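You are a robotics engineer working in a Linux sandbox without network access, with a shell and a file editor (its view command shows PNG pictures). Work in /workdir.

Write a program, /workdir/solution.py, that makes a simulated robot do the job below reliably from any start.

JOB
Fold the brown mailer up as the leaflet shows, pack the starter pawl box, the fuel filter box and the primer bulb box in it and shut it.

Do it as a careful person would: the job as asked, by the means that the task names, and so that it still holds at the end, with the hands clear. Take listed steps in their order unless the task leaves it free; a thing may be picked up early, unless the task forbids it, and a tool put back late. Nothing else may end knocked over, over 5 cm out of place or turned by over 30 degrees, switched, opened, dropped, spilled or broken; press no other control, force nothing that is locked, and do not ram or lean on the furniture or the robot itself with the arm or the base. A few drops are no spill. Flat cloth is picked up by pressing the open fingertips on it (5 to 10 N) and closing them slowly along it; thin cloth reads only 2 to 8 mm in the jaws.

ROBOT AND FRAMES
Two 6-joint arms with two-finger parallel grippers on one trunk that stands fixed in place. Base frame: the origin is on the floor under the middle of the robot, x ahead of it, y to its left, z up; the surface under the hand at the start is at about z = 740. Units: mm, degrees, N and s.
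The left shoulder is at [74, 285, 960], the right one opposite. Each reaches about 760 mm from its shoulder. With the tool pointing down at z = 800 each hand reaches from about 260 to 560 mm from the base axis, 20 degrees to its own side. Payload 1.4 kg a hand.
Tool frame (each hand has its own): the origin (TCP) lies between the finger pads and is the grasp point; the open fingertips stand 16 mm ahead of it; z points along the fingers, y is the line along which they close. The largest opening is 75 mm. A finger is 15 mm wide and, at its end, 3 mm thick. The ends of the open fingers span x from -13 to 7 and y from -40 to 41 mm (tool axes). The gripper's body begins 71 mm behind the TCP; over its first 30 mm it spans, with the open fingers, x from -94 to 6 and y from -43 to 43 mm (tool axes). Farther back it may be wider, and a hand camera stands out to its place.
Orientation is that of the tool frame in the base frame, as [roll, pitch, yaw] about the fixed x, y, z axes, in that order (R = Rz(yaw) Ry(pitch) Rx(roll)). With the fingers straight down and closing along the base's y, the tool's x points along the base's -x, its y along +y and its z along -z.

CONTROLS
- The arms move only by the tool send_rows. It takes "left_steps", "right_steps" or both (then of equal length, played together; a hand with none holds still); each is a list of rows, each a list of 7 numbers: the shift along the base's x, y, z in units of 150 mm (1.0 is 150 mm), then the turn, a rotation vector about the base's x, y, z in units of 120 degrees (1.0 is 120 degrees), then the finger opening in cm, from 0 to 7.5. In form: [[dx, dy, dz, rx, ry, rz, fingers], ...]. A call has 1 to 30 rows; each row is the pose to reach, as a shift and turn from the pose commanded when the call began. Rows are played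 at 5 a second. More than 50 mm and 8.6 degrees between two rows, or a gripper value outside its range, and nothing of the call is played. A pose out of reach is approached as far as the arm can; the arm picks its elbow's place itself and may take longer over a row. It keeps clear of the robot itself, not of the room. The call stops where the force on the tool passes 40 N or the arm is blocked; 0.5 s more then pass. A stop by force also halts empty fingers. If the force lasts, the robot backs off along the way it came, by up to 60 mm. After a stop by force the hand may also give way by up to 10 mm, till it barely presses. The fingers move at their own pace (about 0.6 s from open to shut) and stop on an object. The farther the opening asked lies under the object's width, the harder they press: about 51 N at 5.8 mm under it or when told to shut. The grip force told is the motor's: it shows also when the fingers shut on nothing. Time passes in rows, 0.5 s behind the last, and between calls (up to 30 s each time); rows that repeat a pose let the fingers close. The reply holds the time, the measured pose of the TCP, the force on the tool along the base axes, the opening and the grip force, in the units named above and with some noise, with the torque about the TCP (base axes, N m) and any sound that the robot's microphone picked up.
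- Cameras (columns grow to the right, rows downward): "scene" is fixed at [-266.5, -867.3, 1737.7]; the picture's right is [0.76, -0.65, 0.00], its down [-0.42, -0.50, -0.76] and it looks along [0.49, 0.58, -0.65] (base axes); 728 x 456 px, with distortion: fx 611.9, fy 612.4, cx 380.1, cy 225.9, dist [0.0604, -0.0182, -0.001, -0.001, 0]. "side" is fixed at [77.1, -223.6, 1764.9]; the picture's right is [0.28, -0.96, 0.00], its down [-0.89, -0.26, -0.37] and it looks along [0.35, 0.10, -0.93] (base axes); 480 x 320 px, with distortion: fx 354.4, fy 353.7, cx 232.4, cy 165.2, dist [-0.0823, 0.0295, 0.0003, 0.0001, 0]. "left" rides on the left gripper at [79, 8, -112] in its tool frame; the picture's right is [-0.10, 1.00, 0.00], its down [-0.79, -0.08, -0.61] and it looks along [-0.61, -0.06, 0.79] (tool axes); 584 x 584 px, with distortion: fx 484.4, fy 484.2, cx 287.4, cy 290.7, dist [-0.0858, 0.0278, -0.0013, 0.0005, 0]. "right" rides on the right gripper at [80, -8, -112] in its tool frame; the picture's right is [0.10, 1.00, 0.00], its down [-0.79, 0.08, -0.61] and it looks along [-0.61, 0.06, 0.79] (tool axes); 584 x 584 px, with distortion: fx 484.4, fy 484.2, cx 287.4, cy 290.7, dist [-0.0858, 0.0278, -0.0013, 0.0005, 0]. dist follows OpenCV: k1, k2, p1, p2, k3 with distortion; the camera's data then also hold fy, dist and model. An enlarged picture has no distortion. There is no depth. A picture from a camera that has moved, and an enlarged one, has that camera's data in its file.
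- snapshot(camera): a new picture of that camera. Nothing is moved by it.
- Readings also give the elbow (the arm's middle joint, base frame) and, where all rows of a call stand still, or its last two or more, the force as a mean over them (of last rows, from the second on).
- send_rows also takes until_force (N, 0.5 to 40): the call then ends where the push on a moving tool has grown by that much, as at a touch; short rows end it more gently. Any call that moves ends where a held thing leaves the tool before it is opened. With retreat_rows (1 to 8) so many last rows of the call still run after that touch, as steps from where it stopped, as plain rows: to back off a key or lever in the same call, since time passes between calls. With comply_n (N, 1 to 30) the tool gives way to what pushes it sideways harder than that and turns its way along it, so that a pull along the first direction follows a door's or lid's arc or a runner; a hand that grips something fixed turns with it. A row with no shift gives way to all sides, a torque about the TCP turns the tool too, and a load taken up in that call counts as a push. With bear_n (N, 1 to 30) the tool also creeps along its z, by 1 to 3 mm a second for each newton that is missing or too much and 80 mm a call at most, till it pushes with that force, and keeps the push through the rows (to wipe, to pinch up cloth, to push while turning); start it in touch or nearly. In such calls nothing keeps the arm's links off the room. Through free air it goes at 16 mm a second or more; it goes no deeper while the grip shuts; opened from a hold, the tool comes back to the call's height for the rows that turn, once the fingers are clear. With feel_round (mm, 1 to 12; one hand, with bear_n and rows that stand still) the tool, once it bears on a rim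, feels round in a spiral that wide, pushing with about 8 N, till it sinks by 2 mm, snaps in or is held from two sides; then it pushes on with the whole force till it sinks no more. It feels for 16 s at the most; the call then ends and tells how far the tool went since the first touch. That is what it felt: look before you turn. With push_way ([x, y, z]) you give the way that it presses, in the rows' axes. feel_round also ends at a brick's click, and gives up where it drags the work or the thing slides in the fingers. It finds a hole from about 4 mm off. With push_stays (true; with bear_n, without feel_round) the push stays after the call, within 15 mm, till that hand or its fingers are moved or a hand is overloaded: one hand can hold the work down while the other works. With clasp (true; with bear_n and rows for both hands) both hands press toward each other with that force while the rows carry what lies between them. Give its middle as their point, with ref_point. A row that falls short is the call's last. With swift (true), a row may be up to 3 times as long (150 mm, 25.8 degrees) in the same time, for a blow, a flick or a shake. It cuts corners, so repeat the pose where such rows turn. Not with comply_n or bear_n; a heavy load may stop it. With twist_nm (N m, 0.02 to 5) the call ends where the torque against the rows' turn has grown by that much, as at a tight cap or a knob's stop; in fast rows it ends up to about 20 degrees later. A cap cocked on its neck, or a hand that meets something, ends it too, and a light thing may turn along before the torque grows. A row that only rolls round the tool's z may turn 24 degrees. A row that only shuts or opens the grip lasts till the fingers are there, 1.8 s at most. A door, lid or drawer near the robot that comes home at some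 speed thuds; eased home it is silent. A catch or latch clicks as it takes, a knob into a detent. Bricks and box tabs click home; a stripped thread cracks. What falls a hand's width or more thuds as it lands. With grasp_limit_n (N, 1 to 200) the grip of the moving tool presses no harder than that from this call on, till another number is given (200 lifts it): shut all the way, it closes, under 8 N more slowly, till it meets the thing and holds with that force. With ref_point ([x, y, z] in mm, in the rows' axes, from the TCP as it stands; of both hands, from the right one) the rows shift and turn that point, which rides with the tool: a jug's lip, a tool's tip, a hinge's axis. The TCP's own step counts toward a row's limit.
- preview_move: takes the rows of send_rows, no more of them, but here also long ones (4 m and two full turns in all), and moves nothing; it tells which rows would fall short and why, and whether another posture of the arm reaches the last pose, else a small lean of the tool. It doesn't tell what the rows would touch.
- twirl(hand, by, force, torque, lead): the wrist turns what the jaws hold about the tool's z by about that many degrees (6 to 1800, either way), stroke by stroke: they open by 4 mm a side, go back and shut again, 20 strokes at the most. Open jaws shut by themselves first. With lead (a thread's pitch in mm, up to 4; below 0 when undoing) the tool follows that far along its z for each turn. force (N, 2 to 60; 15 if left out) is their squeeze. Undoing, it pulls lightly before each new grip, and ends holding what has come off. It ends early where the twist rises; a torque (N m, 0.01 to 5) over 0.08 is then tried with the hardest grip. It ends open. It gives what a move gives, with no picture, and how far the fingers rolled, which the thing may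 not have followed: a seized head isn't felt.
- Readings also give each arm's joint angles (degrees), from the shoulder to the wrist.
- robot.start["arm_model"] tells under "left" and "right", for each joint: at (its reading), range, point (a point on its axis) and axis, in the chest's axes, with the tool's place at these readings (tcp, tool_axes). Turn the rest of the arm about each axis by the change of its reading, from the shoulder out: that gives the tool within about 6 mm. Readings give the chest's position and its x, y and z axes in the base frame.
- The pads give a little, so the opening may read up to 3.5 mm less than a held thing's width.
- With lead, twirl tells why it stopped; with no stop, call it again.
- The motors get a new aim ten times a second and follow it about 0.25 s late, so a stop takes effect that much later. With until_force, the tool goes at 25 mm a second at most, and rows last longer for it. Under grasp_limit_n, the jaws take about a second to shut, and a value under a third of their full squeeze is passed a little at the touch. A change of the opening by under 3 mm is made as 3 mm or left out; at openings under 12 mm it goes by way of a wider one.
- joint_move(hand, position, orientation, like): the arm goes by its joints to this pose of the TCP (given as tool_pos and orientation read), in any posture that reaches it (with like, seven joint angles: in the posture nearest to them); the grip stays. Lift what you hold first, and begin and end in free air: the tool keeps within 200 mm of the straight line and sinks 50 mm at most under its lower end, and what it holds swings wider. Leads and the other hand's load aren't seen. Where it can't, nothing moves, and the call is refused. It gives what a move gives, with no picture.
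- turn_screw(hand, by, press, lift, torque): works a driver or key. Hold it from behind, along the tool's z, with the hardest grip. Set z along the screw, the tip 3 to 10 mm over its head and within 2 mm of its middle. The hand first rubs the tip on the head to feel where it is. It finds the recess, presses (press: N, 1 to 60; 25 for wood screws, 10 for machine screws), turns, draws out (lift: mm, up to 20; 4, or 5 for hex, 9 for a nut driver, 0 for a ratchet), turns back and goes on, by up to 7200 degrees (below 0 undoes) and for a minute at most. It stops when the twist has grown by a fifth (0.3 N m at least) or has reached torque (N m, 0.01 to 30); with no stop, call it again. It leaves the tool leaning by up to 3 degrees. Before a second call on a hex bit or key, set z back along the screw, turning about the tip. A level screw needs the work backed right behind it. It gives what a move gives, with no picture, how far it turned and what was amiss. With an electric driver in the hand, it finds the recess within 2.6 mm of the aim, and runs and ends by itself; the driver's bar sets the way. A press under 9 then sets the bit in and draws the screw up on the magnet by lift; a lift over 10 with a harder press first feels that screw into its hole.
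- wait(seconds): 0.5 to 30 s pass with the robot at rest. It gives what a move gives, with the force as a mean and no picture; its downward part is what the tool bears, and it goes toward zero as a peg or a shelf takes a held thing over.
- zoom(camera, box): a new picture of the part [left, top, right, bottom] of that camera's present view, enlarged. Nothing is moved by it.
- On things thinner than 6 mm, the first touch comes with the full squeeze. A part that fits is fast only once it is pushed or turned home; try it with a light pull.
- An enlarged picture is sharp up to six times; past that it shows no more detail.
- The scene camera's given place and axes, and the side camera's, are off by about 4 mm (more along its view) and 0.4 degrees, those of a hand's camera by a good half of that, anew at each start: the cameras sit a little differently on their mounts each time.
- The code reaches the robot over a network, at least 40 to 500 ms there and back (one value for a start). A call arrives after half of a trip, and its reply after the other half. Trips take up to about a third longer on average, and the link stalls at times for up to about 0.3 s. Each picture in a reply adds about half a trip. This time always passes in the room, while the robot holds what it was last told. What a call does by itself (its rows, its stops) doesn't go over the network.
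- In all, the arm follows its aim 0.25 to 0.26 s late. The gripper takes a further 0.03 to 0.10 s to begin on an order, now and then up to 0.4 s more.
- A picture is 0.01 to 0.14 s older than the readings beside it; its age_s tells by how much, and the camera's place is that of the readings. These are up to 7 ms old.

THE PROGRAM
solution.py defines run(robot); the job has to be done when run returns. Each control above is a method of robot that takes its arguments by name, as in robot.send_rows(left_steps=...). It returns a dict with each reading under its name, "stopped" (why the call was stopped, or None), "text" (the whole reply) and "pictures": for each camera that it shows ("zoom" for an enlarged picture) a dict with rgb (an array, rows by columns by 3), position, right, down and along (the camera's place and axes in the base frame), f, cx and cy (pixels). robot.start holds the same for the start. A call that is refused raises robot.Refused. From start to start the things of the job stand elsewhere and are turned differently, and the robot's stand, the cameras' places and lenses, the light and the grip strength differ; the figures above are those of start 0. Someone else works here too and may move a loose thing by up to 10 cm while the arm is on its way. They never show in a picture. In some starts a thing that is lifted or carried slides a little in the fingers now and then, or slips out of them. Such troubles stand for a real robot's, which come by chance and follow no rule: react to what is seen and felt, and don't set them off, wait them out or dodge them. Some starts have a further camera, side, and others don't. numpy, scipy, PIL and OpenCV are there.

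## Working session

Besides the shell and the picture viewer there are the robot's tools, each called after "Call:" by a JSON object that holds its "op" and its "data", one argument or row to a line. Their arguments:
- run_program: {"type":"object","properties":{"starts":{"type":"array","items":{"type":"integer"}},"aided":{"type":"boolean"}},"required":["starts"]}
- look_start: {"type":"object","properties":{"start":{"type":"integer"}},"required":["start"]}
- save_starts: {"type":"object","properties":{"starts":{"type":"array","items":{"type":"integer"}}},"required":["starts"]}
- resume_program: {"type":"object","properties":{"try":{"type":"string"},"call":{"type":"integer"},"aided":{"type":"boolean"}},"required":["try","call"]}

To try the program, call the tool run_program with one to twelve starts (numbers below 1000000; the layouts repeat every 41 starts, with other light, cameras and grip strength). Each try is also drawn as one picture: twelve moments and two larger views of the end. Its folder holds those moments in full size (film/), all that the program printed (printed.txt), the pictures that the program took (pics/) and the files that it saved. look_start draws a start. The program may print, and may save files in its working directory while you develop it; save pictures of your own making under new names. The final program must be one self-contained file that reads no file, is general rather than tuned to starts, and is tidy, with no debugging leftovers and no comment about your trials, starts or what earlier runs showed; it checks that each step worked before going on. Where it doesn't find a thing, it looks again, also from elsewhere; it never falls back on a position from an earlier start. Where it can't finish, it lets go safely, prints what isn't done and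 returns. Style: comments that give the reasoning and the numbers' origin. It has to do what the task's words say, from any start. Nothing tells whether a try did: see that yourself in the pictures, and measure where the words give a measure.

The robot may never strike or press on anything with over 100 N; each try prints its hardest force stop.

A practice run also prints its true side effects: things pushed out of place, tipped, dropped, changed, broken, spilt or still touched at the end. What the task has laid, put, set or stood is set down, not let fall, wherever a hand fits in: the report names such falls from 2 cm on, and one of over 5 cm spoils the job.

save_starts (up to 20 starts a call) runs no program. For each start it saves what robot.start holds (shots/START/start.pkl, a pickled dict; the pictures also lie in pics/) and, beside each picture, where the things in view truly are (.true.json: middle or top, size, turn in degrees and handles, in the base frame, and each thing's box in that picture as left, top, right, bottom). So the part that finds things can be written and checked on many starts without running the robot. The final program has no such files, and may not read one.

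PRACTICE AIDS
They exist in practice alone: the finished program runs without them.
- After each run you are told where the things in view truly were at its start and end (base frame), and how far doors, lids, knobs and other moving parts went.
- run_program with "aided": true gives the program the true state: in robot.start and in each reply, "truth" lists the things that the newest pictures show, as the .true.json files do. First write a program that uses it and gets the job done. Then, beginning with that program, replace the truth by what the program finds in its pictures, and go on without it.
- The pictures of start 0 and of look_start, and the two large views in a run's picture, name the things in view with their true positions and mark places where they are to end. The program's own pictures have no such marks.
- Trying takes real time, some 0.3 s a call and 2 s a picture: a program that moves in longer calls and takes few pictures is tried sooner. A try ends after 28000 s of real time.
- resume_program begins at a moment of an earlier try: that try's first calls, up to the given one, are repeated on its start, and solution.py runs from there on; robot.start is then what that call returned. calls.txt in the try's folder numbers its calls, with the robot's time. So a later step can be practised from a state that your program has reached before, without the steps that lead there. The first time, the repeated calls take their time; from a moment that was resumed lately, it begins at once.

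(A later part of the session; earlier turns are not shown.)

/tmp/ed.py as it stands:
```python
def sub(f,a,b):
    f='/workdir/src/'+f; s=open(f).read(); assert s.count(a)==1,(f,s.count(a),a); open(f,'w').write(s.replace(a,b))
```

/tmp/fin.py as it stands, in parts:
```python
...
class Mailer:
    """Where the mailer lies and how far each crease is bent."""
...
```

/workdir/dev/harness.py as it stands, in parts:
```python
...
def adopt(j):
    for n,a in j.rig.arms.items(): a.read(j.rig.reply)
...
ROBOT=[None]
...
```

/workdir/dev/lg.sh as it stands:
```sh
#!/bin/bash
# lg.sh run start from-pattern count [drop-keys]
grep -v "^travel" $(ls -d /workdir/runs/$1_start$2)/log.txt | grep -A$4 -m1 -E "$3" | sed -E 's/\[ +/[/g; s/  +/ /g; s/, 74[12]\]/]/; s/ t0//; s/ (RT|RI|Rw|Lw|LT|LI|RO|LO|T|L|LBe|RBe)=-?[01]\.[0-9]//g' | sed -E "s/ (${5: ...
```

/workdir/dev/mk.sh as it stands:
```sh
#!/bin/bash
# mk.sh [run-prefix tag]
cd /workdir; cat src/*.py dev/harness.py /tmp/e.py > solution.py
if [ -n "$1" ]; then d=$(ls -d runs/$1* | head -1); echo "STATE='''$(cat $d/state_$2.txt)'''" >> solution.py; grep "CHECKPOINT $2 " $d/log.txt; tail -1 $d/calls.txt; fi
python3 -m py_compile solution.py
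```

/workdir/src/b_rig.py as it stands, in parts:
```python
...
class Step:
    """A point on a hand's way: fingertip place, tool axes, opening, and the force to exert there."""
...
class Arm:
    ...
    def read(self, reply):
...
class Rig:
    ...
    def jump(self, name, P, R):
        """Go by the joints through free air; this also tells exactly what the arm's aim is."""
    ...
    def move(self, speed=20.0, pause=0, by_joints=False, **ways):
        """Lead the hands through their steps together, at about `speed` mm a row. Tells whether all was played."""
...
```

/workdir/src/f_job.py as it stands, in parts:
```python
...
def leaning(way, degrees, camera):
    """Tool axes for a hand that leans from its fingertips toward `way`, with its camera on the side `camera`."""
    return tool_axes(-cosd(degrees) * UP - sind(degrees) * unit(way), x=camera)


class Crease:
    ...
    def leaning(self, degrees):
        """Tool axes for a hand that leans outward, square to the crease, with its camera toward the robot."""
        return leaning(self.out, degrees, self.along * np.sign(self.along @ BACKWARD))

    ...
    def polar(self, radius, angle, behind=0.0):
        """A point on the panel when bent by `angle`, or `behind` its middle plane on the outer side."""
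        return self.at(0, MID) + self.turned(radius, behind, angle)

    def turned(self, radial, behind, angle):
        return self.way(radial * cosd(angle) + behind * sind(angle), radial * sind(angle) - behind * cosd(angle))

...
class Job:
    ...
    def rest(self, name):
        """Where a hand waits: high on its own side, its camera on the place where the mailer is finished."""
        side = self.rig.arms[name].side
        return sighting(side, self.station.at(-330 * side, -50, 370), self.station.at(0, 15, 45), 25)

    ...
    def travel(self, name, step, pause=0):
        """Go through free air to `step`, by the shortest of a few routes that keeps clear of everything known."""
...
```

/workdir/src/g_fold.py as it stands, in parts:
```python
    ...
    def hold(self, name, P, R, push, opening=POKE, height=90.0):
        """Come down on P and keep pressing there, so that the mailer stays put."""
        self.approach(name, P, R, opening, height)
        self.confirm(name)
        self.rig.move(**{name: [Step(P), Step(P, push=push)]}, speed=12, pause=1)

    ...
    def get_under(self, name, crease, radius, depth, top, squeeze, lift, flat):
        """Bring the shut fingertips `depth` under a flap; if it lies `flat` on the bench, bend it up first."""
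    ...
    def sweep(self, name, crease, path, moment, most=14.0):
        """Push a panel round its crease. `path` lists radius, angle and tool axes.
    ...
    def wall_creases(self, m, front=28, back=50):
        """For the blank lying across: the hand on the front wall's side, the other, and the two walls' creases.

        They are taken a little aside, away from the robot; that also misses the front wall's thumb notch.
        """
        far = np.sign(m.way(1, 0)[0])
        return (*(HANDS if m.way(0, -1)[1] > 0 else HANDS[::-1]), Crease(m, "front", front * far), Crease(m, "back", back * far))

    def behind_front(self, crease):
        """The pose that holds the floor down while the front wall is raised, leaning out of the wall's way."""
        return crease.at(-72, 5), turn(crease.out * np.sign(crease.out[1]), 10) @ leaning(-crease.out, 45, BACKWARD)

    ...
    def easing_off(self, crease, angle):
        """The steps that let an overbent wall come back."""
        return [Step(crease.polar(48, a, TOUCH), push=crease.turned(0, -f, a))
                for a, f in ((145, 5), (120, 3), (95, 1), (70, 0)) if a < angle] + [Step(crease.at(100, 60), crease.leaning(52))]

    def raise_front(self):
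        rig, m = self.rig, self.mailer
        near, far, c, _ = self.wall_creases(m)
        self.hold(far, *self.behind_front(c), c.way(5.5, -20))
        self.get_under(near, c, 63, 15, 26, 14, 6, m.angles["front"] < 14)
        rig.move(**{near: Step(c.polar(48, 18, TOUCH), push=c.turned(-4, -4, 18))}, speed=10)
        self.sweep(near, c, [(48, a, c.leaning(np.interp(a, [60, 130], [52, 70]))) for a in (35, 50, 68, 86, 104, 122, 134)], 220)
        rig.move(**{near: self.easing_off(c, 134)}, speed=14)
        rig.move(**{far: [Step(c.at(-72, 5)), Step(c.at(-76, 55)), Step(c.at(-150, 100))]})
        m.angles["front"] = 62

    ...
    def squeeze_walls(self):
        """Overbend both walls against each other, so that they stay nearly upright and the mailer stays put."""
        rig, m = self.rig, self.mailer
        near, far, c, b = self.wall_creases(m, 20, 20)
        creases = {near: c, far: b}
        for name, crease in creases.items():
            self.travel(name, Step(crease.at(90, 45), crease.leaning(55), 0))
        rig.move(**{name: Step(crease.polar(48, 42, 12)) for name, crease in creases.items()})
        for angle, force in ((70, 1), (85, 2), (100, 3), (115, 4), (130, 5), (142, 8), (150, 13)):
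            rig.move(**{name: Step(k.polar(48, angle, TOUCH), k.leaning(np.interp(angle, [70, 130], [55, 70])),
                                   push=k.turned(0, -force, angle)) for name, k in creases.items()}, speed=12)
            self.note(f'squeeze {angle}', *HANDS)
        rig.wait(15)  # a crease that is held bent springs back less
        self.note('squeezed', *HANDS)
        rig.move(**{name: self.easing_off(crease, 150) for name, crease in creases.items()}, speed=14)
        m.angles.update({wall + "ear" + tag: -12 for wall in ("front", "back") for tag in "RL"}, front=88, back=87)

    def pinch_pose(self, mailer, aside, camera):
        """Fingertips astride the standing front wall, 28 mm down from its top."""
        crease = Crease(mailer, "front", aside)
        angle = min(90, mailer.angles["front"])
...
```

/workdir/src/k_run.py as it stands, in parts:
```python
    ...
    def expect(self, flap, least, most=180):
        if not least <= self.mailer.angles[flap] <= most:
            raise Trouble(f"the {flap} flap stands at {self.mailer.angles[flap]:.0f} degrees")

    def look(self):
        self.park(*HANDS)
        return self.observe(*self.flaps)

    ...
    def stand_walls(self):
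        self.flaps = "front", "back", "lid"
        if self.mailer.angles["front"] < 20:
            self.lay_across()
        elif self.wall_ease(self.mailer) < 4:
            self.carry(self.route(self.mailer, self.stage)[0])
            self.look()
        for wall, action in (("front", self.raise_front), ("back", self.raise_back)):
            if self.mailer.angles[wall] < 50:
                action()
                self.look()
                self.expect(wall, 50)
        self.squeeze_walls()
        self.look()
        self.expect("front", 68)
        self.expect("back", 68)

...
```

Call:
{"op": "resume_program", "data": {
  "try": "105_start150",
  "call": 184,
  "aided": true
}}

```text
start 150: the program ran to its end; ended at 402 s after 21 calls; force stops 0; side effects: order left inner is still touched; picture: runs/115_start150/film.png
truly, at the start (base frame, mm): brown mailer middle [454.0, -288.0, 741.0], turned 66.0 degrees; starter pawl box middle [329.0, 135.0, 751.0], turned -26.0 degrees; brown mailer inside top [451.0, -287.0, 743.0], turned 66.0 degrees; fuel filter box middle [461.0, 219.0, 752.0], turned -126.0 degrees; primer bulb box middle [577.0, -501.0, 750.0], turned 122.0 degrees; brown mailer back wall middle [374.0, -253.0, 741.0], turned to -0.0 degrees (shut 90.0, open 0.0); brown mailer left back ear middle [327.0, -364.0, 741.0], turned to 0.0 degrees (shut 90.0, open 0.0); brown mailer lid middle [295.0, -219.0, 741.0], turned to -0.0 degrees (shut 90.0, open 0.0); brown mailer left outer wall middle [402.0, -408.0, 741.0], turned to -0.0 degrees (shut 90.0, open 0.0); brown mailer left lid wing middle [250.0, -319.0, 741.0], turned to 0.0 degrees (shut 90.0, open 0.0); brown mailer left wall top middle [388.0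, -440.0, 741.0], turned to 0.0 degrees (shut 90.0, open 0.0); brown mailer right back ear middle [423.0, -144.0, 741.0], turned to 0.0 degrees (shut 90.0, open 0.0); brown mailer front wall middle [535.0, -324.0, 741.0], turned to 0.0 degrees (shut 90.0, open 0.0); brown mailer right lid wing middle [338.0, -117.0, 741.0], turned to 0.0 degrees (shut 90.0, open 0.0); brown mailer left inner wall middle [375.0, -471.0, 741.0], turned to 0.0 degrees (shut 90.0, open 0.0); brown mailer left front ear middle [486.0, -433.0, 741.0], turned to -0.0 degrees (shut 90.0, open 0.0)
truly, at the end (base frame, mm): brown mailer middle [379.0, -95.0, 773.0], turned 10.0 degrees; starter pawl box middle [629.0, 239.0, 751.0], turned 34.0 degrees; brown mailer inside top [378.0, -91.0, 772.0], turned 10.0 degrees; fuel filter box middle [568.0, 348.0, 752.0], turned 145.0 degrees; primer bulb box middle [577.0, -501.0, 750.0], turned 122.0 degrees; brown mailer front wall middle [387.0, -143.0, 835.0], turned to 54.1 degrees (shut 90.0, open 0.0); brown mailer left front ear middle [269.0, -163.0, 834.0], turned to 0.0 degrees (shut 90.0, open 0.0); brown mailer tuck flap middle [338.0, 140.0, 803.0], turned to -0.5 degrees (shut 90.0, open 0.0); brown mailer right front ear middle [505.0, -122.0, 834.0], turned to 0.0 degrees (shut 90.0, open 0.0); brown mailer lid middle [352.0, 63.0, 778.0], turned to 0.4 degrees (shut 90.0, open 0.0); brown mailer right lid wing middle [460.0, 82.0, 778.0], turned to 0.6 degrees (shut 90.0, open 0.0); brown mailer left outer wall middle [251.0, -117.0, 773.0], turned to -0.1 degrees (shut 90.0, open 0.0); brown mailer left wall top middle [216.0, -123.0, 773.0], turned to -1.6 degrees (shut 90.0, open 0.0); brown mailer left lid wing middle [243.0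, 44.0, 778.0], turned to 0.9 degrees (shut 90.0, open 0.0); brown mailer left inner wall middle [183.0, -130.0, 771.0], turned to -1.6 degrees (shut 90.0, open 0.0); brown mailer right outer wall middle [507.0, -72.0, 773.0], turned to 0.0 degrees (shut 90.0, open 0.0)
truly, parts that move: brown mailer back wall turns from 90 (shut) to 0 (open) degrees: -0 at the start, -0 to 124 on the way, 53.2 at the end; brown mailer left back ear turns from 90 (shut) to 0 (open) degrees: 0 at the start, 0 to 1.2 on the way, 1 at the end; brown mailer lid turns from 90 (shut) to 0 (open) degrees: -0 at the start, -10.2 to 21.6 on the way, 0.4 at the end; brown mailer left outer wall turns from 90 (shut) to 0 (open) degrees: -0 at the start, -0.2 to 0.9 on the way, -0.1 at the end; brown mailer left lid wing turns from 90 (shut) to 0 (open) degrees: 0 at the start, 0 to 1 on the way, 0.9 at the end; brown mailer left wall top turns from 90 (shut) to 0 (open) degrees: 0 at the start, -1.6 to 0.1 on the way, -1.6 at the end; brown mailer right back ear turns from 90 (shut) to 0 (open) degrees: 0 at the start, 0 to 0.1 on the way, 0.1 at the end; brown mailer front wall turns from 90 (shut) to 0 (open) degrees: 0 at the start, 0 to 108.6 on the way, 54.1 at the end
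```

```bash
cd /workdir; dev/lg.sh 115 150 "OBS" 14 "RFe|RBe|LFe|LBe" 240
```

```text
OBS 5 [368.6 -28.2 11.2] moved [-2.4 -0.2 0.2] err [-2.4 -0.2 0.2] fit 0.007 cpu 0.4 front 54/54 back 57/56 lid -3/-1
squeeze 70 l [17.8 79.7 42.4] miss [-2.2 2.1 -2.5] F[-0.2 -1.5 -0.6] o0 r [17.5 -77.7 41.2] miss [-2.5 -0.1 -3.7] F[0.3 1.2 0.1] o0 M[373, -31, 749] 10.0 t4 F=56.4 B=64.8
squeeze 85 l [19.9 66.4 48.5] miss [-0.1 0.8 -0.4] F[-0. -2.2 0.4] o0 r [17.9 -66.1 45.2] miss [-2.1 -0.5 -3.6] F[0.1 2.1 0.3] o0 M[375, -31, 758] 9.0 t11 F=62.9 B=87.4
squeeze 100 l [21. 52.1 48. ] miss [1. -1. -1.6] F[-0.1 -1.2 1. ] o0 r [17.1 -49.9 49.3] miss [-2.9 3.2 -0.3] F[0.1 1.4 0.1] o0 M[379, -57, 786] 9.0 t32 F=54.5 B=81.3
squeeze 115 l [19.6 40.8 41.8] miss [-0.4 0.1 -5.3] F[0.1 -2. 0.2] o0 r [16.3 -38.2 39.9] miss [-3.7 2.6 -7.2] F[0.3 1.4 0.3] o0 M[377, -63, 789] 8.0 t35 F=54.1 B=81.2
squeeze 130 l [19.3 31.2 29.3] miss [-0.7 1.7 -12.1] F[-0. -1.6 0.5] o0 r [13. -27.2 25.7] miss [-7. 2.2 -15.8] F[0.2 1.1 -0.3] o0 M[374, -66, 785] 8.0 t34 F=54.0 B=79.0
squeeze 142 l [13.3 28.6 7.7] miss [-6.7 6.8 -27.3] F[-0. -1.7 -0.7] o0 r [12.2 -22.1 7.9] miss [-7.8 -0.3 -27.1] F[0.7 2.4 -1.1] o0 M[367, -61, 773] 12.0 t31 F=54.0 B=79.1
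squeeze 150 l [12.7 27.7 2.6] miss [-7.3 10.3 -27.2] F[0.2 -5.9 -4.9] o0 r [12.2 -21.4 2.2] miss [-7.8 -4. -27.6] F[0.9 5.5 -6.1] o0 M[365, -59, 770] 13.0 t29 F=54.3 B=77.6
squeezed l [12.8 27.6 2.6] miss [-7.2 10.1 -27.2] F[0.3 -6.1 -5.1] o0 r [12.2 -21.4 2.4] miss [-7.8 -4. -27.4] F[0.9 5.5 -6.1] o0 M[365, -59, 770] 13.0 t29 F=54.3 B=77.5
OBS 21 [384.5 -100.7 12.2] moved [15.9 -72.5 1. ] err [5.5 -5.7 2.2] fit 0.212 cpu 2.3 front 67/54 back 23/nan lid -7/0
```

```bash
cd /workdir; python3 - <<'E'
exec(open('/tmp/ed.py').read())
sub('g_fold.py','''        """Overbend both walls against each other, so that they stay nearly upright and the mailer stays put."""
        rig, m = self.rig, self.mailer
        near, far, c, b = self.wall_creases(m, 20, 20)
        creases = {near: c, far: b}
        for name, crease in creases.items():
            self.travel(name, Step(crease.at(90, 45), crease.leaning(55), 0))
        rig.move(**{name: Step(crease.polar(48, 42, 12)) for name, crease in creases.items()})
        for angle, force in ((70, 1), (85, 2), (100, 3), (115, 4), (130, 5), (142, 8), (150, 13)):
            rig.move(**{name: Step(k.polar(48, angle, TOUCH), k.leaning(np.interp(angle, [70, 130], [55, 70])),
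                                   push=k.turned(0, -force, angle)) for name, k in creases.items()}, speed=12)
''','''        """Overbend both walls against each other, so that they stay nearly upright and the mailer stays put.

        A wall that leans out would ride up a low finger and lift the light mailer; so the hand at the front wall
        begins steeply, and meets the wall's top edge with an upright flank. The lid leaves the other no room for that.
        """
        rig, m = self.rig, self.mailer
        near, far, c, b = self.wall_creases(m, 20, 20)
        creases = {near: c, far: b}

        def axes(name, angle):
            return creases[name].leaning(np.interp(angle, *(([85, 130], [20, 70]) if name == near else ([70, 130], [55, 70]))))

        for name, crease in creases.items():
            self.travel(name, Step(crease.at(90, 45), axes(name, 0), 0))
        rig.move(**{name: Step(crease.polar(48, 42, 12)) for name, crease in creases.items()})
        for angle, force in ((70, 1), (85, 2), (100, 3), (115, 4), (130, 5), (142, 8), (150, 13)):
            rig.move(**{name: Step(k.polar(48, angle, TOUCH), axes(name, angle), push=k.turned(0, -force, angle))
                        for name, k in creases.items()}, speed=12)
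''')
E
dev/mk.sh 106_start150 s0
```

```text
CHECKPOINT s0 clock 100.3 calls 53
546 979.3 s snapshot
```

Call:
{"op": "resume_program", "data": {
  "try": "105_start150",
  "call": 184,
  "aided": true
}}

```text
start 150: the program ran to its end; ended at 403 s after 21 calls; force stops 0; side effects: none; picture: runs/116_start150/film.png
truly, at the start (base frame, mm): brown mailer middle [454.0, -288.0, 741.0], turned 66.0 degrees; starter pawl box middle [329.0, 135.0, 751.0], turned -26.0 degrees; brown mailer inside top [451.0, -287.0, 743.0], turned 66.0 degrees; fuel filter box middle [461.0, 219.0, 752.0], turned -126.0 degrees; primer bulb box middle [577.0, -501.0, 750.0], turned 122.0 degrees; brown mailer back wall middle [374.0, -253.0, 741.0], turned to -0.0 degrees (shut 90.0, open 0.0); brown mailer left back ear middle [327.0, -364.0, 741.0], turned to 0.0 degrees (shut 90.0, open 0.0); brown mailer lid middle [295.0, -219.0, 741.0], turned to -0.0 degrees (shut 90.0, open 0.0); brown mailer left outer wall middle [402.0, -408.0, 741.0], turned to -0.0 degrees (shut 90.0, open 0.0); brown mailer left lid wing middle [250.0, -319.0, 741.0], turned to 0.0 degrees (shut 90.0, open 0.0); brown mailer left wall top middle [388.0, -440.0, 741.0], turned to 0.0 degrees (shut 90.0, open 0.0); brown mailer right back ear middle [423.0, -144.0, 741.0], turned to 0.0 degrees (shut 90.0, open 0.0); brown mailer front wall middle [535.0, -324.0, 741.0], turned to 0.0 degrees (shut 90.0, open 0.0); brown mailer right lid wing middle [338.0, -117.0, 741.0], turned to 0.0 degrees (shut 90.0, open 0.0); brown mailer left inner wall middle [375.0, -471.0, 741.0], turned to 0.0 degrees (shut 90.0, open 0.0); brown mailer left front ear middle [486.0,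 -433.0, 741.0], turned to -0.0 degrees (shut 90.0, open 0.0)
truly, at the end (base frame, mm): brown mailer middle [365.0, -10.0, 741.0], turned 12.0 degrees; starter pawl box middle [629.0, 239.0, 751.0], turned 34.0 degrees; brown mailer inside top [364.0, -6.0, 743.0], turned 12.0 degrees; fuel filter box middle [568.0, 348.0, 752.0], turned 145.0 degrees; primer bulb box middle [577.0, -501.0, 750.0], turned 122.0 degrees; brown mailer tuck flap middle [358.0, 23.0, 941.0], turned to -1.3 degrees (shut 90.0, open 0.0); brown mailer lid middle [356.0, 32.0, 859.0], turned to -0.2 degrees (shut 90.0, open 0.0); brown mailer right lid wing middle [464.0, 55.0, 859.0], turned to -0.7 degrees (shut 90.0, open 0.0); brown mailer left lid wing middle [248.0, 8.0, 859.0], turned to 0.9 degrees (shut 90.0, open 0.0); brown mailer front wall middle [380.0, -81.0, 768.0], turned to 58.2 degrees (shut 90.0, open 0.0); brown mailer left front ear middle [262.0, -105.0, 767.0], turned to 0.0 degrees (shut 90.0, open 0.0); brown mailer right back ear middle [463.0, 80.0, 773.0], turned to -37.9 degrees (shut 90.0, open 0.0); brown mailer back wall middle [354.0, 42.0, 773.0], turned to 97.0 degrees (shut 90.0, open 0.0); brown mailer right front ear middle [497.0, -56.0, 767.0], turned to 0.0 degrees (shut 90.0, open 0.0); brown mailer left back ear middle [238.0, 33.0, 773.0], turned to -37.9 degrees (shut 90.0, open 0.0); brown mailer left outer wall middle [237.0, -37.0, 742.0], turned to 0.0 degrees (shut 90.0, open 0.0)
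truly, parts that move: brown mailer back wall turns from 90 (shut) to 0 (open) degrees: -0 at the start, -0 to 159.6 on the way, 97 at the end; brown mailer left back ear turns from 90 (shut) to 0 (open) degrees: 0 at the start, -69.7 to 1 on the way, -37.9 at the end; brown mailer lid turns from 90 (shut) to 0 (open) degrees: -0 at the start, -5.1 to -0 on the way, -0.2 at the end; brown mailer left outer wall turns from 90 (shut) to 0 (open) degrees: -0 at the start, -0 to 0.2 on the way, 0 at the end; brown mailer left lid wing turns from 90 (shut) to 0 (open) degrees: 0 at the start, 0 to 0.9 on the way, 0.9 at the end; brown mailer left wall top turns from 90 (shut) to 0 (open) degrees: 0 at the start, 0 to 0 on the way, 0 at the end; brown mailer right back ear turns from 90 (shut) to 0 (open) degrees: 0 at the start, -69.7 to 0.1 on the way, -37.9 at the end; brown mailer front wall turns from 90 (shut) to 0 (open) degrees: 0 at the start, 0 to 111.8 on the way, 58.2 at the end
```

```bash
cd /workdir; dev/lg.sh 116 150 "OBS" 14 "RFe|RBe|LFe|LBe" 240
```

```text
OBS 5 [368.6 -27.8 11.2] moved [-2.4 0.2 0.2] err [-2.4 0.2 0.2] fit 0.006 cpu 0.4 front 53/54 back 58/56 lid -4/-1
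squeeze 70 l [16.9 80.2 40.4] miss [-3.1 2.6 -4.5] F[-0.2 -1.4 -0.4] o0 r [19.2 -77.6 42.3] miss [-0.8 0. -2.6] F[-0.1 0.5 -0.4] o0 M[372, -26, 746] 11.0 t2 F=64.9 B=66.5
squeeze 85 l [20.1 65.6 47.9] miss [0.1 -0.1 -1. ] F[-0.3 -1. 0.6] o0 r [18.9 -65.6 46.7] miss [-1.1 0.1 -2.1] F[-0.3 1.4 -0.4] o0 M[374, -29, 746] 10.0 t2 F=80.8 B=83.1
squeeze 100 l [20.3 54.8 47.6] miss [0.3 1.8 -2.1] F[0. -3.5 0.3] o0 r [18.1 -54.6 48. ] miss [-1.9 -1.5 -1.6] F[0.2 1.7 1.1] o0 M[371, -24, 745] 11.0 t3 F=84.6 B=104.5
squeeze 115 l [20. 40.7 44.2] miss [0. -0.1 -2.9] F[-0.2 -2.3 -0.4] o0 r [15.7 -44.2 38.1] miss [-4.3 -3.5 -9. ] F[0.8 2. 1.1] o0 M[370, -19] 11.0 F=95.1 B=122.3
squeeze 130 l [19.5 32.9 37.8] miss [-0.5 3.4 -3.7] F[-0.5 -4.4 -1.4] o0 r [20.7 -37.7 24.2] miss [0.7 -8.2 -17.2] F[0.8 4.1 -0. ] o0 M[369, -16] 11.0 F=101.7 B=137.7
squeeze 142 l [17.6 29.8 35.1] miss [-2.4 8. 0.1] F[0.2 -11.5 -7. ] o0 r [22.7 -38.6 12.7] miss [2.7 -16.9 -22.3] F[0. 10.4 -4.2] o0 M[369, -16] 11.0 F=111.8 B=141.7
squeeze 150 l [15.6 27. 33.3] miss [-4.4 9.6 3.5] F[0.2 -14.9 -13.4] o0 r [25.8 -41.2 2.6] miss [5.8 -23.7 -27.3] F[0.7 14.9 -8.6] o0 M[369, -16] 11.0 F=75.4 B=145.4
squeezed l [17.6 22.3 23.1] miss [-2.4 4.8 -6.7] F[0.2 -8.8 -10.1] o0 r [25.7 -41.1 2.7] miss [5.7 -23.7 -27.1] F[0.4 14.8 -8.9] o0 M[369, -16] 11.0 F=63.2 B=159.6 L=-5.1
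OBS 21 [361.4 -9. 12.4] moved [-7.2 18.8 1.2] err [-3.6 1. 0.4] fit 0.024 cpu 0.6 front 115/58 back 91/97 lid 10/-0 backearR -12/-38 backearL -12/-38
```

```bash
cd /workdir; python3 - <<'E'
exec(open('/tmp/ed.py').read())
sub('k_run.py','''        for wall, action in (("front", self.raise_front), ("back", self.raise_back)):
            if self.mailer.angles[wall] < 50:
                action()
                self.look()
                self.expect(wall, 50)
''','''        for wall, action, wanted in (("front", self.raise_front, 61), ("back", self.raise_back, 50)):
            for _ in range(2):  # a wall that leans out farther would ride up the finger that squeezes it
                if self.mailer.angles[wall] < wanted:
                    action()
                    self.look()
            self.expect(wall, 50)
''')
sub('g_fold.py','''        self.hold(far, *self.behind_front(c), c.way(5.5, -20))
        self.get_under(near, c, 63, 15, 26, 14, 6, m.angles["front"] < 14)
        rig.move(**{near: Step(c.polar(48, 18, TOUCH), push=c.turned(-4, -4, 18))}, speed=10)
        self.sweep(near, c, [(48, a, c.leaning(np.interp(a, [60, 130], [52, 70]))) for a in (35, 50, 68, 86, 104, 122, 134)], 220)
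        rig.move(**{near: self.easing_off(c, 134)}, speed=14)
''','''        self.hold(far, *self.behind_front(c), c.way(5.5, -20))
        self.get_under(near, c, 63, 15, 26, 14, 6, m.angles["front"] < 14)
        rig.move(**{near: Step(c.polar(48, 18, TOUCH), push=c.turned(-4, -4, 18))}, speed=10)
        angles = (35, 50, 68, 86, 104, 122, 134 if m.angles["front"] < 40 else 140)
        self.sweep(near, c, [(48, a, c.leaning(np.interp(a, [60, 130], [52, 70]))) for a in angles], 220)
        rig.move(**{near: self.easing_off(c, angles[-1])}, speed=14)
''')
E
cat > /tmp/e.py <<'E'
def experiment(robot,j,g,m):
    ROBOT[0]=robot; adopt(j)
    for n,a in g.arms.items():
        a.opening=75; r=j.rest(n); g.jump(n,r.P+5*UP,r.R)
    j.mailer=Mailer(371,-28,11,dict(front=54,back=0)); j.flaps=("front","back","lid"); j.look()
    j.stand_walls()
E
dev/mk.sh 106_start150 s0
```

```text
CHECKPOINT s0 clock 100.3 calls 53
546 979.3 s snapshot
```

Call:
{"op": "resume_program", "data": {
  "try": "105_start150",
  "call": 147,
  "aided": true
}}

```text
start 150: the program ran to its end; ended at 446 s after 85 calls; force stops 0; side effects: none; picture: runs/117_start150/film.png
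truly, at the start (base frame, mm): brown mailer middle [454.0, -288.0, 741.0], turned 66.0 degrees; starter pawl box middle [329.0, 135.0, 751.0], turned -26.0 degrees; brown mailer inside top [451.0, -287.0, 743.0], turned 66.0 degrees; fuel filter box middle [461.0, 219.0, 752.0], turned -126.0 degrees; primer bulb box middle [577.0, -501.0, 750.0], turned 122.0 degrees; brown mailer back wall middle [374.0, -253.0, 741.0], turned to -0.0 degrees (shut 90.0, open 0.0); brown mailer left back ear middle [327.0, -364.0, 741.0], turned to 0.0 degrees (shut 90.0, open 0.0); brown mailer lid middle [295.0, -219.0, 741.0], turned to -0.0 degrees (shut 90.0, open 0.0); brown mailer left outer wall middle [402.0, -408.0, 741.0], turned to -0.0 degrees (shut 90.0, open 0.0); brown mailer left lid wing middle [250.0, -319.0, 741.0], turned to 0.0 degrees (shut 90.0, open 0.0); brown mailer left wall top middle [388.0, -440.0, 741.0], turned to 0.0 degrees (shut 90.0, open 0.0); brown mailer right back ear middle [423.0, -144.0, 741.0], turned to 0.0 degrees (shut 90.0, open 0.0); brown mailer front wall middle [535.0, -324.0, 741.0], turned to 0.0 degrees (shut 90.0, open 0.0); brown mailer right lid wing middle [338.0, -117.0, 741.0], turned to 0.0 degrees (shut 90.0, open 0.0); brown mailer left inner wall middle [375.0, -471.0, 741.0], turned to 0.0 degrees (shut 90.0, open 0.0); brown mailer left front ear middle [486.0, -433.0, 741.0], turned to -0.0 degrees (shut 90.0, open 0.0)
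truly, at the end (base frame, mm): brown mailer middle [363.0, -31.0, 741.0], turned 10.0 degrees; starter pawl box middle [629.0, 239.0, 751.0], turned 34.0 degrees; brown mailer inside top [362.0, -27.0, 743.0], turned 10.0 degrees; fuel filter box middle [568.0, 348.0, 752.0], turned 145.0 degrees; primer bulb box middle [577.0, -501.0, 750.0], turned 122.0 degrees; brown mailer tuck flap middle [351.0, 36.0, 942.0], turned to -1.3 degrees (shut 90.0, open 0.0); brown mailer lid middle [352.0, 31.0, 859.0], turned to 1.9 degrees (shut 90.0, open 0.0); brown mailer right lid wing middle [460.0, 50.0, 860.0], turned to 0.1 degrees (shut 90.0, open 0.0); brown mailer front wall middle [373.0, -87.0, 773.0], turned to 89.3 degrees (shut 90.0, open 0.0); brown mailer left lid wing middle [243.0, 12.0, 860.0], turned to 1.0 degrees (shut 90.0, open 0.0); brown mailer left front ear middle [256.0, -115.0, 772.0], turned to -15.8 degrees (shut 90.0, open 0.0); brown mailer back wall middle [353.0, 27.0, 773.0], turned to 85.6 degrees (shut 90.0, open 0.0); brown mailer right front ear middle [491.0, -74.0, 772.0], turned to -15.8 degrees (shut 90.0, open 0.0); brown mailer right back ear middle [470.0, 51.0, 771.0], turned to -8.1 degrees (shut 90.0, open 0.0); brown mailer left outer wall middle [235.0, -54.0, 742.0], turned to 0.0 degrees (shut 90.0, open 0.0); brown mailer left back ear middle [234.0, 9.0, 771.0], turned to -8.1 degrees (shut 90.0, open 0.0)
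truly, parts that move: brown mailer back wall turns from 90 (shut) to 0 (open) degrees: -0 at the start, -0 to 145.1 on the way, 85.6 at the end; brown mailer left back ear turns from 90 (shut) to 0 (open) degrees: 0 at the start, -20.5 to 1.2 on the way, -8.1 at the end; brown mailer lid turns from 90 (shut) to 0 (open) degrees: -0 at the start, -4.6 to 20.8 on the way, 1.9 at the end; brown mailer left outer wall turns from 90 (shut) to 0 (open) degrees: -0 at the start, -0 to 0.6 on the way, 0 at the end; brown mailer left lid wing turns from 90 (shut) to 0 (open) degrees: 0 at the start, 0 to 1 on the way, 1 at the end; brown mailer left wall top turns from 90 (shut) to 0 (open) degrees: 0 at the start, 0 to 0.1 on the way, 0.1 at the end; brown mailer right back ear turns from 90 (shut) to 0 (open) degrees: 0 at the start, -20.5 to 0.1 on the way, -8.1 at the end; brown mailer front wall turns from 90 (shut) to 0 (open) degrees: 0 at the start, 0 to 149.8 on the way, 89.3 at the end
```

```bash
cd /workdir; dev/lg.sh 117 150 "OBS" 60 "RFe|RBe|LFe|LBe" 200 | grep -v -E "^(crack|edge|sweep [12])"
```

```text
OBS 5 [369.2 -26.1 11.7] moved [-1.8 1.9 0.7] err [-0.8 1.9 0.7] fit 0.006 cpu 0.3 front 54/54 back 1/0 lid -2/0
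OBS 9 [367.9 -26.3 11.8] moved [-1.3 -0.2 0.1] err [-2.1 1.7 0.8] fit 0.015 cpu 0.1
down r [25.6 -135.9 1.1] miss [-2.4 -1.4 -0.9] F[0.2 0.7 -0.8] o0 M[370, -28] 11.0 F=53.7
under r [22.8 -98.5 1.2] miss [-5.2 6. -0.4] F[-0. 0.6 -0.3] o0 M[370, -28] 11.0 F=53.7
sweep 48 35 M220 lag -23.0 at 63 r [23. -82.9 42. ] miss [-5. 15.8 17.1] F[-0. -0.1 0.5] o0 M[370, -28] 11.0 F=60.9
sweep 48 50 M96 lag -10.0 at 62 r [25.8 -83.3 41.2] miss [-2.2 7.9 6.1] F[-0. 0.4 -0.2] o0 M[370, -28] 11.0 F=60.0
sweep 48 68 M38 lag 0.5 at 67 r [25.8 -79.1 43. ] miss [-2.2 -0. -1.2] F[-0. 1.4 -0.5] o0 M[370, -28] 11.0 F=65.0
sweep 48 86 M42 lag 5.0 at 80 r [26.4 -69.6 45.2] miss [-1.6 -4.7 -3.8] F[0.3 2.3 0.3] o0 M[370, -28] 11.0 F=77.1
sweep 48 104 M93 lag 5.0 at 97 r [25.9 -56.1 44.4] miss [-2.1 -6.4 -4.9] F[1.3 4.4 -0.2] o0 M[370, -28] 11.0 F=93.3
sweep 48 122 M172 lag 1.7 at 120 r [27.9 -40.1 40.3] miss [-0.1 -4.8 -4.5] F[-0.3 4.5 -1.2] o0 M[370, -28] 11.0 F=114.0
sweep 48 140 M198 lag -0.6 at 141 r [27.9 -27.1 32. ] miss [-0.1 -4.1 -4.2] F[1. 4.3 -1.7] o0 M[370, -28] 11.0 F=135.1
OBS 28 [360.6 -24.4 11.1] moved [-8.6 1.7 -0.6] err [-1.4 0.6 1.1] fit 0.006 cpu 0.4 front 67/68 back 0/-0 lid -1/0
OBS 35 [361.1 -24.9 11.1] moved [0.5 -0.5 -0. ] err [-0.9 0.1 1.1] fit 0.002 cpu 0.1
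down l [48.5 301.8 2.3] miss [-1.5 1.3 0.3] F[0.4 -1.3 -1.6] o0 M[362, -25] 10.0 F=68.0 L=3.5
under l [50. 278.6 1.3] miss [-0. 19.1 -1.5] F[1. -14.9 -8. ] o0 M[363, -27] 10.0 F=67.9 L=4.1
sweep 70 95 M176 lag -0.2 at 95 l [50.5 55.1 72.5] miss [0.5 -0.3 0.8] F[0. -2.4 0.1] o0 M[364, -28] 10.0 F=67.9 B=89.8 L=10.1
sweep 48 100 M171 lag -3.1 at 103 l [50.4 47.8 61.8] miss [0.4 -5.3 12.1] F[0.6 -1. -0. ] o0 M[364, -28] 10.0 F=67.9 B=96.8 L=8.3
sweep 48 112 M101 lag -0.2 at 112 l [47.2 41.8 50.6] miss [-2.8 -1.3 2.7] F[0.1 -2.8 -1.1] o0 M[364, -28] 10.0 F=67.9 B=104.7 L=8.3
sweep 48 124 M96 lag 0.9 at 123 l [48.3 35.8 42.8] miss [-1.7 2. -1.3] F[-0.5 -2.8 -0.8] o0 M[364, -28] 10.0 F=67.9 B=113.9 L=3.0
sweep 48 135 M118 lag 5.7 at 128 l [48.4 32.5 40.5] miss [-1.6 6.5 1.6] F[-0.2 -6.3 -1.9] o0 M[364, -28] 10.0 F=67.9 B=119.8 L=-4.6
OBS 69 [362.2 -26.6 10.4] moved [1.7 -2.3 -0.7] err [-1.8 1.4 0.4] fit 0.008 cpu 0.5 front 68/68 back 56/55 lid -4/2
squeeze 70 l [17.9 79.3 43.1] miss [-2.1 1.7 -1.8] F[-0.3 -1.7 -0.6] o0 r [19.3 -76.7 42.7] miss [-0.7 0.9 -2.2] F[-0. 0.2 -0.1] o0 M[366, -33, 745] 8.0 t1 F=74.7 B=59.9 L=2.1
squeeze 85 l [20.9 65.5 49.4] miss [0.9 -0.1 0.5] F[0. -2.4 0.1] o0 r [17.3 -66.1 46.2] miss [-2.7 -0.4 -2.7] F[-0.2 1.3 0. ] o0 M[367, -31, 746] 6.0 t2 F=85.5 B=79.7 L=2.1
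squeeze 100 l [20.6 54.3 47.7] miss [0.6 1.2 -2. ] F[-0.3 -2.5 0.2] o0 r [18.8 -49.3 50.6] miss [-1.2 3.8 1. ] F[0.3 0.5 1.3] o0 M[364, -30] 10.0 F=102.3 B=93.2 L=2.3
squeeze 115 l [20.7 41.4 44.5] miss [0.7 0.6 -2.6] F[-0.2 -2.8 -0.5] o1 r [15. -37.4 46.1] miss [-5. 3.4 -1. ] F[0.4 0.4 0.2] o0 M[363, -31] 10.0 F=116.5 B=108.2 L=2.3
squeeze 130 l [20.4 31.3 36.4] miss [0.4 1.8 -5.1] F[-0.5 -3.5 -1.3] o0 r [15.3 -26.3 37.5] miss [-4.7 3.1 -4. ] F[0.9 0.5 -0.7] o0 M[363, -31] 10.0 F=134.3 B=124.6 L=2.3
squeeze 142 l [19.6 24.5 30.5] miss [-0.4 2.7 -4.4] F[0.1 -5.6 -4.4] o0 r [15.5 -23.1 36. ] miss [-4.5 -1.3 1. ] F[1.5 6.3 -6.4] o0 M[363, -31] 10.0 F=138.8 B=136.8 L=2.3
squeeze 150 l [18. 22. 29.6] miss [-2. 4.6 -0.2] F[0.5 -10.5 -10.7] o0 r [15.4 -20.1 36.3] miss [-4.6 -2.6 6.5] F[1.5 9.1 -12.5] o0 M[363, -31] 10.0 F=142.3 B=140.5 L=2.3
squeezed l [18. 20.3 27.6] miss [-2. 2.9 -2.2] F[0.6 -9.1 -10.2] o0 r [15.5 -17. 30.7] miss [-4.5 0.5 0.9] F[0.3 6.4 -11.4] o0 M[363, -31] 10.0 F=149.8 B=145.1
OBS 85 [359.9 -30.9 10.5] moved [-2.4 -4.3 0.1] err [-3.1 0.1 0.5] fit 0.011 cpu 0.6 front 83/89 back 87/86 lid -0/2
```

```bash
cd /workdir; python3 - <<'E'
exec(open('/tmp/ed.py').read())
sub('g_fold.py','''        """Overbend both walls against each other, so that they stay nearly upright and the mailer stays put.

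        A wall that leans out would ride up a low finger and lift the light mailer; so the hand at the front wall
        begins steeply, and meets the wall's top edge with an upright flank. The lid leaves the other no room for that.
        """
        rig, m = self.rig, self.mailer
        near, far, c, b = self.wall_creases(m, 20, 20)
        creases = {near: c, far: b}

        def axes(name, angle):
            return creases[name].leaning(np.interp(angle, *(([85, 130], [20, 70]) if name == near else ([70, 130], [55, 70]))))

        for name, crease in creases.items():
            self.travel(name, Step(crease.at(90, 45), axes(name, 0), 0))
        rig.move(**{name: Step(crease.polar(48, 42, 12)) for name, crease in creases.items()})
        for angle, force in ((70, 1), (85, 2), (100, 3), (115, 4), (130, 5), (142, 8), (150, 13)):
            rig.move(**{name: Step(k.polar(48, angle, TOUCH), axes(name, angle), push=k.turned(0, -force, angle))
                        for name, k in creases.items()}, speed=12)
''','''        """Overbend both walls against each other, so that they stay nearly upright and the mailer stays put."""
        rig, m = self.rig, self.mailer
        near, far, c, b = self.wall_creases(m, 20, 20)
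        creases = {near: c, far: b}
        for name, crease in creases.items():
            self.travel(name, Step(crease.at(90, 45), crease.leaning(55), 0))
        rig.move(**{name: Step(crease.polar(48, 42, 12)) for name, crease in creases.items()})
        for angle, force in ((70, 1), (85, 2), (100, 3), (115, 4), (130, 5), (142, 8), (150, 13)):
            rig.move(**{name: Step(k.polar(48, angle, TOUCH), k.leaning(np.interp(angle, [70, 130], [55, 70])),
                                   push=k.turned(0, -force, angle)) for name, k in creases.items()}, speed=12)
''')
sub('g_fold.py','''    def raise_front(self):
        rig, m = self.rig, self.mailer
''','''    def raise_front(self):
        """Bend the front wall well past upright. One that was bent before starts out slack, and is taken a little farther."""
        rig, m = self.rig, self.mailer
''')
sub('g_fold.py','''        angles = (35, 50, 68, 86, 104, 122, 134 if m.angles["front"] < 40 else 140)
        self.sweep(near, c, [(48, a, c.leaning(np.interp(a, [60, 130], [52, 70]))) for a in angles], 220)
        rig.move(**{near: self.easing_off(c, angles[-1])}, speed=14)
''','''        moment, top = (220, 134) if m.angles["front"] < 40 else (40, 140)
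        self.sweep(near, c, [(48, a, c.leaning(np.interp(a, [60, 130], [52, 70]))) for a in (35, 50, 68, 86, 104, 122, top)], moment)
        rig.move(**{near: self.easing_off(c, top)}, speed=14)
''')
E
dev/mk.sh 106_start150 s0
```

```text
CHECKPOINT s0 clock 100.3 calls 53
546 979.3 s snapshot
```

Call:
{"op": "resume_program", "data": {
  "try": "105_start150",
  "call": 147,
  "aided": true
}}

```text
start 150: the program ran to its end; ended at 449 s after 86 calls; force stops 0; side effects: none; picture: runs/118_start150/film.png
truly, at the start (base frame, mm): brown mailer middle [454.0, -288.0, 741.0], turned 66.0 degrees; starter pawl box middle [329.0, 135.0, 751.0], turned -26.0 degrees; brown mailer inside top [451.0, -287.0, 743.0], turned 66.0 degrees; fuel filter box middle [461.0, 219.0, 752.0], turned -126.0 degrees; primer bulb box middle [577.0, -501.0, 750.0], turned 122.0 degrees; brown mailer back wall middle [374.0, -253.0, 741.0], turned to -0.0 degrees (shut 90.0, open 0.0); brown mailer left back ear middle [327.0, -364.0, 741.0], turned to 0.0 degrees (shut 90.0, open 0.0); brown mailer lid middle [295.0, -219.0, 741.0], turned to -0.0 degrees (shut 90.0, open 0.0); brown mailer left outer wall middle [402.0, -408.0, 741.0], turned to -0.0 degrees (shut 90.0, open 0.0); brown mailer left lid wing middle [250.0, -319.0, 741.0], turned to 0.0 degrees (shut 90.0, open 0.0); brown mailer left wall top middle [388.0, -440.0, 741.0], turned to 0.0 degrees (shut 90.0, open 0.0); brown mailer right back ear middle [423.0, -144.0, 741.0], turned to 0.0 degrees (shut 90.0, open 0.0); brown mailer front wall middle [535.0, -324.0, 741.0], turned to 0.0 degrees (shut 90.0, open 0.0); brown mailer right lid wing middle [338.0, -117.0, 741.0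], turned to 0.0 degrees (shut 90.0, open 0.0); brown mailer left inner wall middle [375.0, -471.0, 741.0], turned to 0.0 degrees (shut 90.0, open 0.0); brown mailer left front ear middle [486.0, -433.0, 741.0], turned to -0.0 degrees (shut 90.0, open 0.0)
truly, at the end (base frame, mm): brown mailer middle [368.0, -26.0, 741.0], turned 11.0 degrees; starter pawl box middle [629.0, 239.0, 751.0], turned 34.0 degrees; brown mailer inside top [367.0, -22.0, 743.0], turned 11.0 degrees; fuel filter box middle [568.0, 348.0, 752.0], turned 145.0 degrees; primer bulb box middle [577.0, -501.0, 750.0], turned 122.0 degrees; brown mailer tuck flap middle [354.0, 47.0, 941.0], turned to -1.4 degrees (shut 90.0, open 0.0); brown mailer lid middle [356.0, 39.0, 859.0], turned to -0.4 degrees (shut 90.0, open 0.0); brown mailer right lid wing middle [464.0, 60.0, 859.0], turned to -0.9 degrees (shut 90.0, open 0.0); brown mailer left lid wing middle [248.0, 19.0, 859.0], turned to 1.0 degrees (shut 90.0, open 0.0); brown mailer front wall middle [378.0, -82.0, 773.0], turned to 89.0 degrees (shut 90.0, open 0.0); brown mailer left front ear middle [262.0, -110.0, 772.0], turned to -14.7 degrees (shut 90.0, open 0.0); brown mailer back wall middle [357.0, 32.0, 773.0], turned to 85.4 degrees (shut 90.0, open 0.0); brown mailer right back ear middle [474.0, 58.0, 771.0], turned to -8.5 degrees (shut 90.0, open 0.0); brown mailer right front ear middle [497.0, -66.0, 772.0], turned to -14.7 degrees (shut 90.0, open 0.0); brown mailer left back ear middle [239.0, 14.0, 771.0], turned to -8.5 degrees (shut 90.0, open 0.0); brown mailer left outer wall middle [240.0, -49.0, 742.0], turned to 0.0 degrees (shut 90.0, open 0.0)
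truly, parts that move: brown mailer back wall turns from 90 (shut) to 0 (open) degrees: -0 at the start, -0 to 145.4 on the way, 85.4 at the end; brown mailer left back ear turns from 90 (shut) to 0 (open) degrees: 0 at the start, -21.3 to 1.2 on the way, -8.5 at the end; brown mailer lid turns from 90 (shut) to 0 (open) degrees: -0 at the start, -9.5 to 21.9 on the way, -0.4 at the end; brown mailer left outer wall turns from 90 (shut) to 0 (open) degrees: -0 at the start, -0 to 0.6 on the way, 0 at the end; brown mailer left lid wing turns from 90 (shut) to 0 (open) degrees: 0 at the start, 0 to 1 on the way, 1 at the end; brown mailer left wall top turns from 90 (shut) to 0 (open) degrees: 0 at the start, 0 to 0.1 on the way, 0.1 at the end; brown mailer right back ear turns from 90 (shut) to 0 (open) degrees: 0 at the start, -21.3 to 0.1 on the way, -8.5 at the end; brown mailer front wall turns from 90 (shut) to 0 (open) degrees: 0 at the start, 0 to 149.3 on the way, 89 at the end
```

```bash
cd /workdir; dev/lg.sh 118 150 "OBS" 90 "RFe|RBe|LFe|LBe" 200 | grep -v -E "^(sweep [12])"
```

```text
OBS 5 [368.4 -26.2 11.6] moved [-2.6 1.8 0.6] err [-1.6 1.8 0.6] fit 0.006 cpu 0.3 front 54/54 back 0/0 lid -1/0
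OBS 11 [367.5 -26.1 11.6] moved [-0.9 0.2 0. ] err [-2.5 1.9 0.6] fit 0.016 cpu 0.1
down r [23.8 -136.6 1.1] miss [-4.2 -2.1 -0.9] F[0.5 1.3 -1.4] o0 M[370, -28] 11.0 F=53.8
under r [23.8 -97.3 2.2] miss [-4.2 7.2 0.6] F[0.1 -0. 0.2] o0 M[370, -28] 11.0 F=53.8
sweep 48 35 M40 lag -8.8 at 47 r [23. -89.3 29.2] miss [-5. 9.4 4.2] F[-0. -0.1 -0. ] o0 M[370, -28] 11.0 F=53.8
sweep 48 50 M0 lag -0.7 at 51 r [26.8 -90. 34.7] miss [-1.2 1.2 -0.4] F[-0.2 0.6 -0.6] o0 M[370, -28] 11.0 F=53.8
sweep 48 68 M0 lag 7.4 at 58 r [25.6 -84.1 36.6] miss [-2.4 -5. -7.5] F[0.2 1.7 -0.2] o0 M[370, -28] 11.0 F=57.0
sweep 48 86 M52 lag 5.4 at 79 r [26.5 -69.9 44.5] miss [-1.5 -5.1 -4.5] F[0.7 2.7 0.5] o0 M[370, -28] 11.0 F=76.4
sweep 48 104 M107 lag 3.6 at 99 r [28.1 -54.6 44.6] miss [0.1 -4.8 -4.6] F[0.6 3.9 -0.3] o0 M[370, -28] 11.0 F=95.0
sweep 48 122 M164 lag 2.3 at 119 r [29. -40.6 40.7] miss [1. -5.3 -4.1] F[0.4 4.9 -1.5] o0 M[370, -28] 11.0 F=112.6
sweep 48 140 M199 lag -0.5 at 141 r [29.3 -27.1 32. ] miss [1.3 -4.2 -4.2] F[0.9 4.4 -1.7] o0 M[370, -28] 11.0 F=135.2
OBS 30 [357. -23. 11.3] moved [-11.5 3.2 -0.3] err [-2. 1. 0.3] fit 0.007 cpu 0.5 front 68/68 back 1/-0 lid -2/0
OBS 35 [356.7 -23.3 11.2] moved [-0.3 -0.3 -0. ] err [-2.3 0.7 0.2] fit 0.002 cpu 0.1
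edge l [46.4 252.7 2.9] miss [-3.6 2.1 0.5] F[-0. -5.5 -3.7] o69 M[359, -24] 11.0 F=68.0
crack 5 5 r231.0 l [46.4 252.2 21. ] miss [-3.6 2.4 -1.9] F[-0. -5.4 2.1] o69 M[359, -24] 11.0 F=68.0 B=2.4 L=2.7
crack 10 10 r231.1 l [46.3 249.8 41.4] miss [-3.7 2.6 -1.3] F[0.1 -5.7 1.2] o69 M[359, -24] 11.0 F=68.0 B=4.9 L=5.8
crack 15 15 r230.9 l [45.8 245. 62.6] miss [-4.2 2. 0.3] F[0.2 -5.9 0.6] o69 M[359, -24] 11.0 F=68.0 B=7.3 L=9.3 T=3.2
crack 20 20 r230.6 l [46. 239.4 80.1] miss [-4. 2.3 -1.2] F[0.1 -5.8 0.4] o69 M[359, -24] 11.0 F=68.0 B=9.8 L=11.9 T=4.4
crack 25 24 r229.8 l [45.9 231.7 97.4] miss [-4.1 2.2 -2.5] F[0.1 -5.6 0.4] o69 M[359, -24] 11.0 F=68.0 B=12.3 L=14.4 T=5.7
crack 30 30 r227.5 l [45.9 220. 115.8] miss [-4.1 -0.5 -1.8] F[0.2 -4.9 1.1] o69 M[359, -24] 11.0 F=68.0 B=12.4 L=21.8 T=6.1
down l [49.5 301.9 2.2] miss [-0.5 1.4 0.2] F[0.2 -1.2 -1.3] o0 M[359, -24] 11.0 F=68.0 L=4.6
under l [51.6 260.8 2.4] miss [1.6 1.3 -0.3] F[0.3 -2.1 0.4] o0 M[359, -24] 11.0 F=68.0 B=2.0 L=9.7
sweep 70 95 M163 lag 0.1 at 95 l [51.2 55.4 72.8] miss [1.2 0. 1.1] F[-0.3 -2.5 -0.7] o0 M[359, -24] 11.0 F=68.0 B=91.9 L=11.4
sweep 48 100 M166 lag -3.6 at 103 l [50.8 47.4 61.1] miss [0.8 -5.7 11.5] F[0.2 -0.4 -0.4] o0 M[359, -24] 11.0 F=68.0 B=100.2 L=9.4
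sweep 48 112 M84 lag -0.0 at 112 l [49.9 41.7 51.5] miss [-0.1 -1.5 3.6] F[-0.2 -1.7 -1. ] o0 M[359, -24] 11.0 F=68.0 B=108.4 L=9.4
sweep 48 124 M84 lag 2.7 at 121 l [48.4 37.5 43.4] miss [-1.6 3.7 -0.7] F[0.1 -3.5 0.3] o0 M[359, -24] 11.0 F=68.0 B=115.9
sweep 48 135 M151 lag 5.2 at 128 l [47.5 31.9 40.5] miss [-2.5 5.8 1.5] F[-0.1 -6.5 -2.6] o0 M[359, -24] 10.0 F=68.0 B=123.7 L=-9.5 Rw=-2.0
OBS 69 [356.9 -22.8 11. ] moved [-0. 0.2 -0.3] err [-2.1 1.2 1. ] fit 0.009 cpu 0.3 front 67/68 back 57/56 lid -4/-1
squeeze 70 l [19.1 78. 44.1] miss [-0.9 0.4 -0.8] F[-0.2 -1.3 -0.5] o0 r [17.7 -77.6 43.4] miss [-2.3 0. -1.5] F[-0.1 1.4 -0.4] o0 M[361, -28, 743] 8.0 t1 F=71.0 B=63.2
squeeze 85 l [22.2 64.9 49.6] miss [2.2 -0.8 0.7] F[-0. -2.4 0.1] o0 r [17.9 -65. 50.6] miss [-2.1 0.7 1.7] F[0.1 1.9 0.1] o0 M[368, -26] 10.0 F=87.1 B=79.8
squeeze 100 l [18.7 53.5 49. ] miss [-1.3 0.4 -0.6] F[-0. -2.1 0.1] o0 r [18.1 -52.7 49.7] miss [-1.9 0.4 0.1] F[0.2 2.8 -0.5] o0 M[368, -26] 10.0 F=100.6 B=92.3
squeeze 115 l [21.1 41.9 42.4] miss [1.1 1.2 -4.7] F[-0.1 -3.5 0. ] o0 r [16.1 -41.7 43. ] miss [-3.9 -1. -4.1] F[0.5 3.9 -1.1] o0 M[369, -26] 10.0 F=115.2 B=106.9
squeeze 130 l [20.4 31.3 34.9] miss [0.4 1.8 -6.6] F[-0.5 -3.5 -1.3] o0 r [16.5 -30. 35.6] miss [-3.5 -0.5 -5.8] F[1.5 4.2 -1.6] o0 M[369, -26] 10.0 F=132.8 B=124.5
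squeeze 142 l [19.7 24.8 30.1] miss [-0.3 3.1 -4.8] F[0.3 -6.5 -4.3] o0 r [16.5 -25.6 33.6] miss [-3.5 -3.8 -1.4] F[1.3 7.4 -6.4] o0 M[369, -26] 10.0 F=138.8 B=136.6
squeeze 150 l [18.3 22.3 28.7] miss [-1.7 4.9 -1.1] F[0.2 -10.5 -11. ] o0 r [16.8 -23.2 34.8] miss [-3.2 -5.7 5. ] F[1.6 10.7 -12.7] o0 M[369, -26] 10.0 F=142.1 B=140.3
squeezed l [18.5 20.5 26.5] miss [-1.5 3.1 -3.3] F[0.4 -8.7 -10.1] o0 r [16.9 -20.1 29.7] miss [-3.1 -2.7 -0.1] F[0.4 8.1 -11.7] o0 M[369, -26] 10.0 F=149.3 B=145.4
OBS 86 [365.8 -25.2 11.2] moved [8.9 -2.4 0.2] err [-2.2 0.8 0.2] fit 0.011 cpu 0.6 front 91/89 back 85/85 lid -1/-0
```

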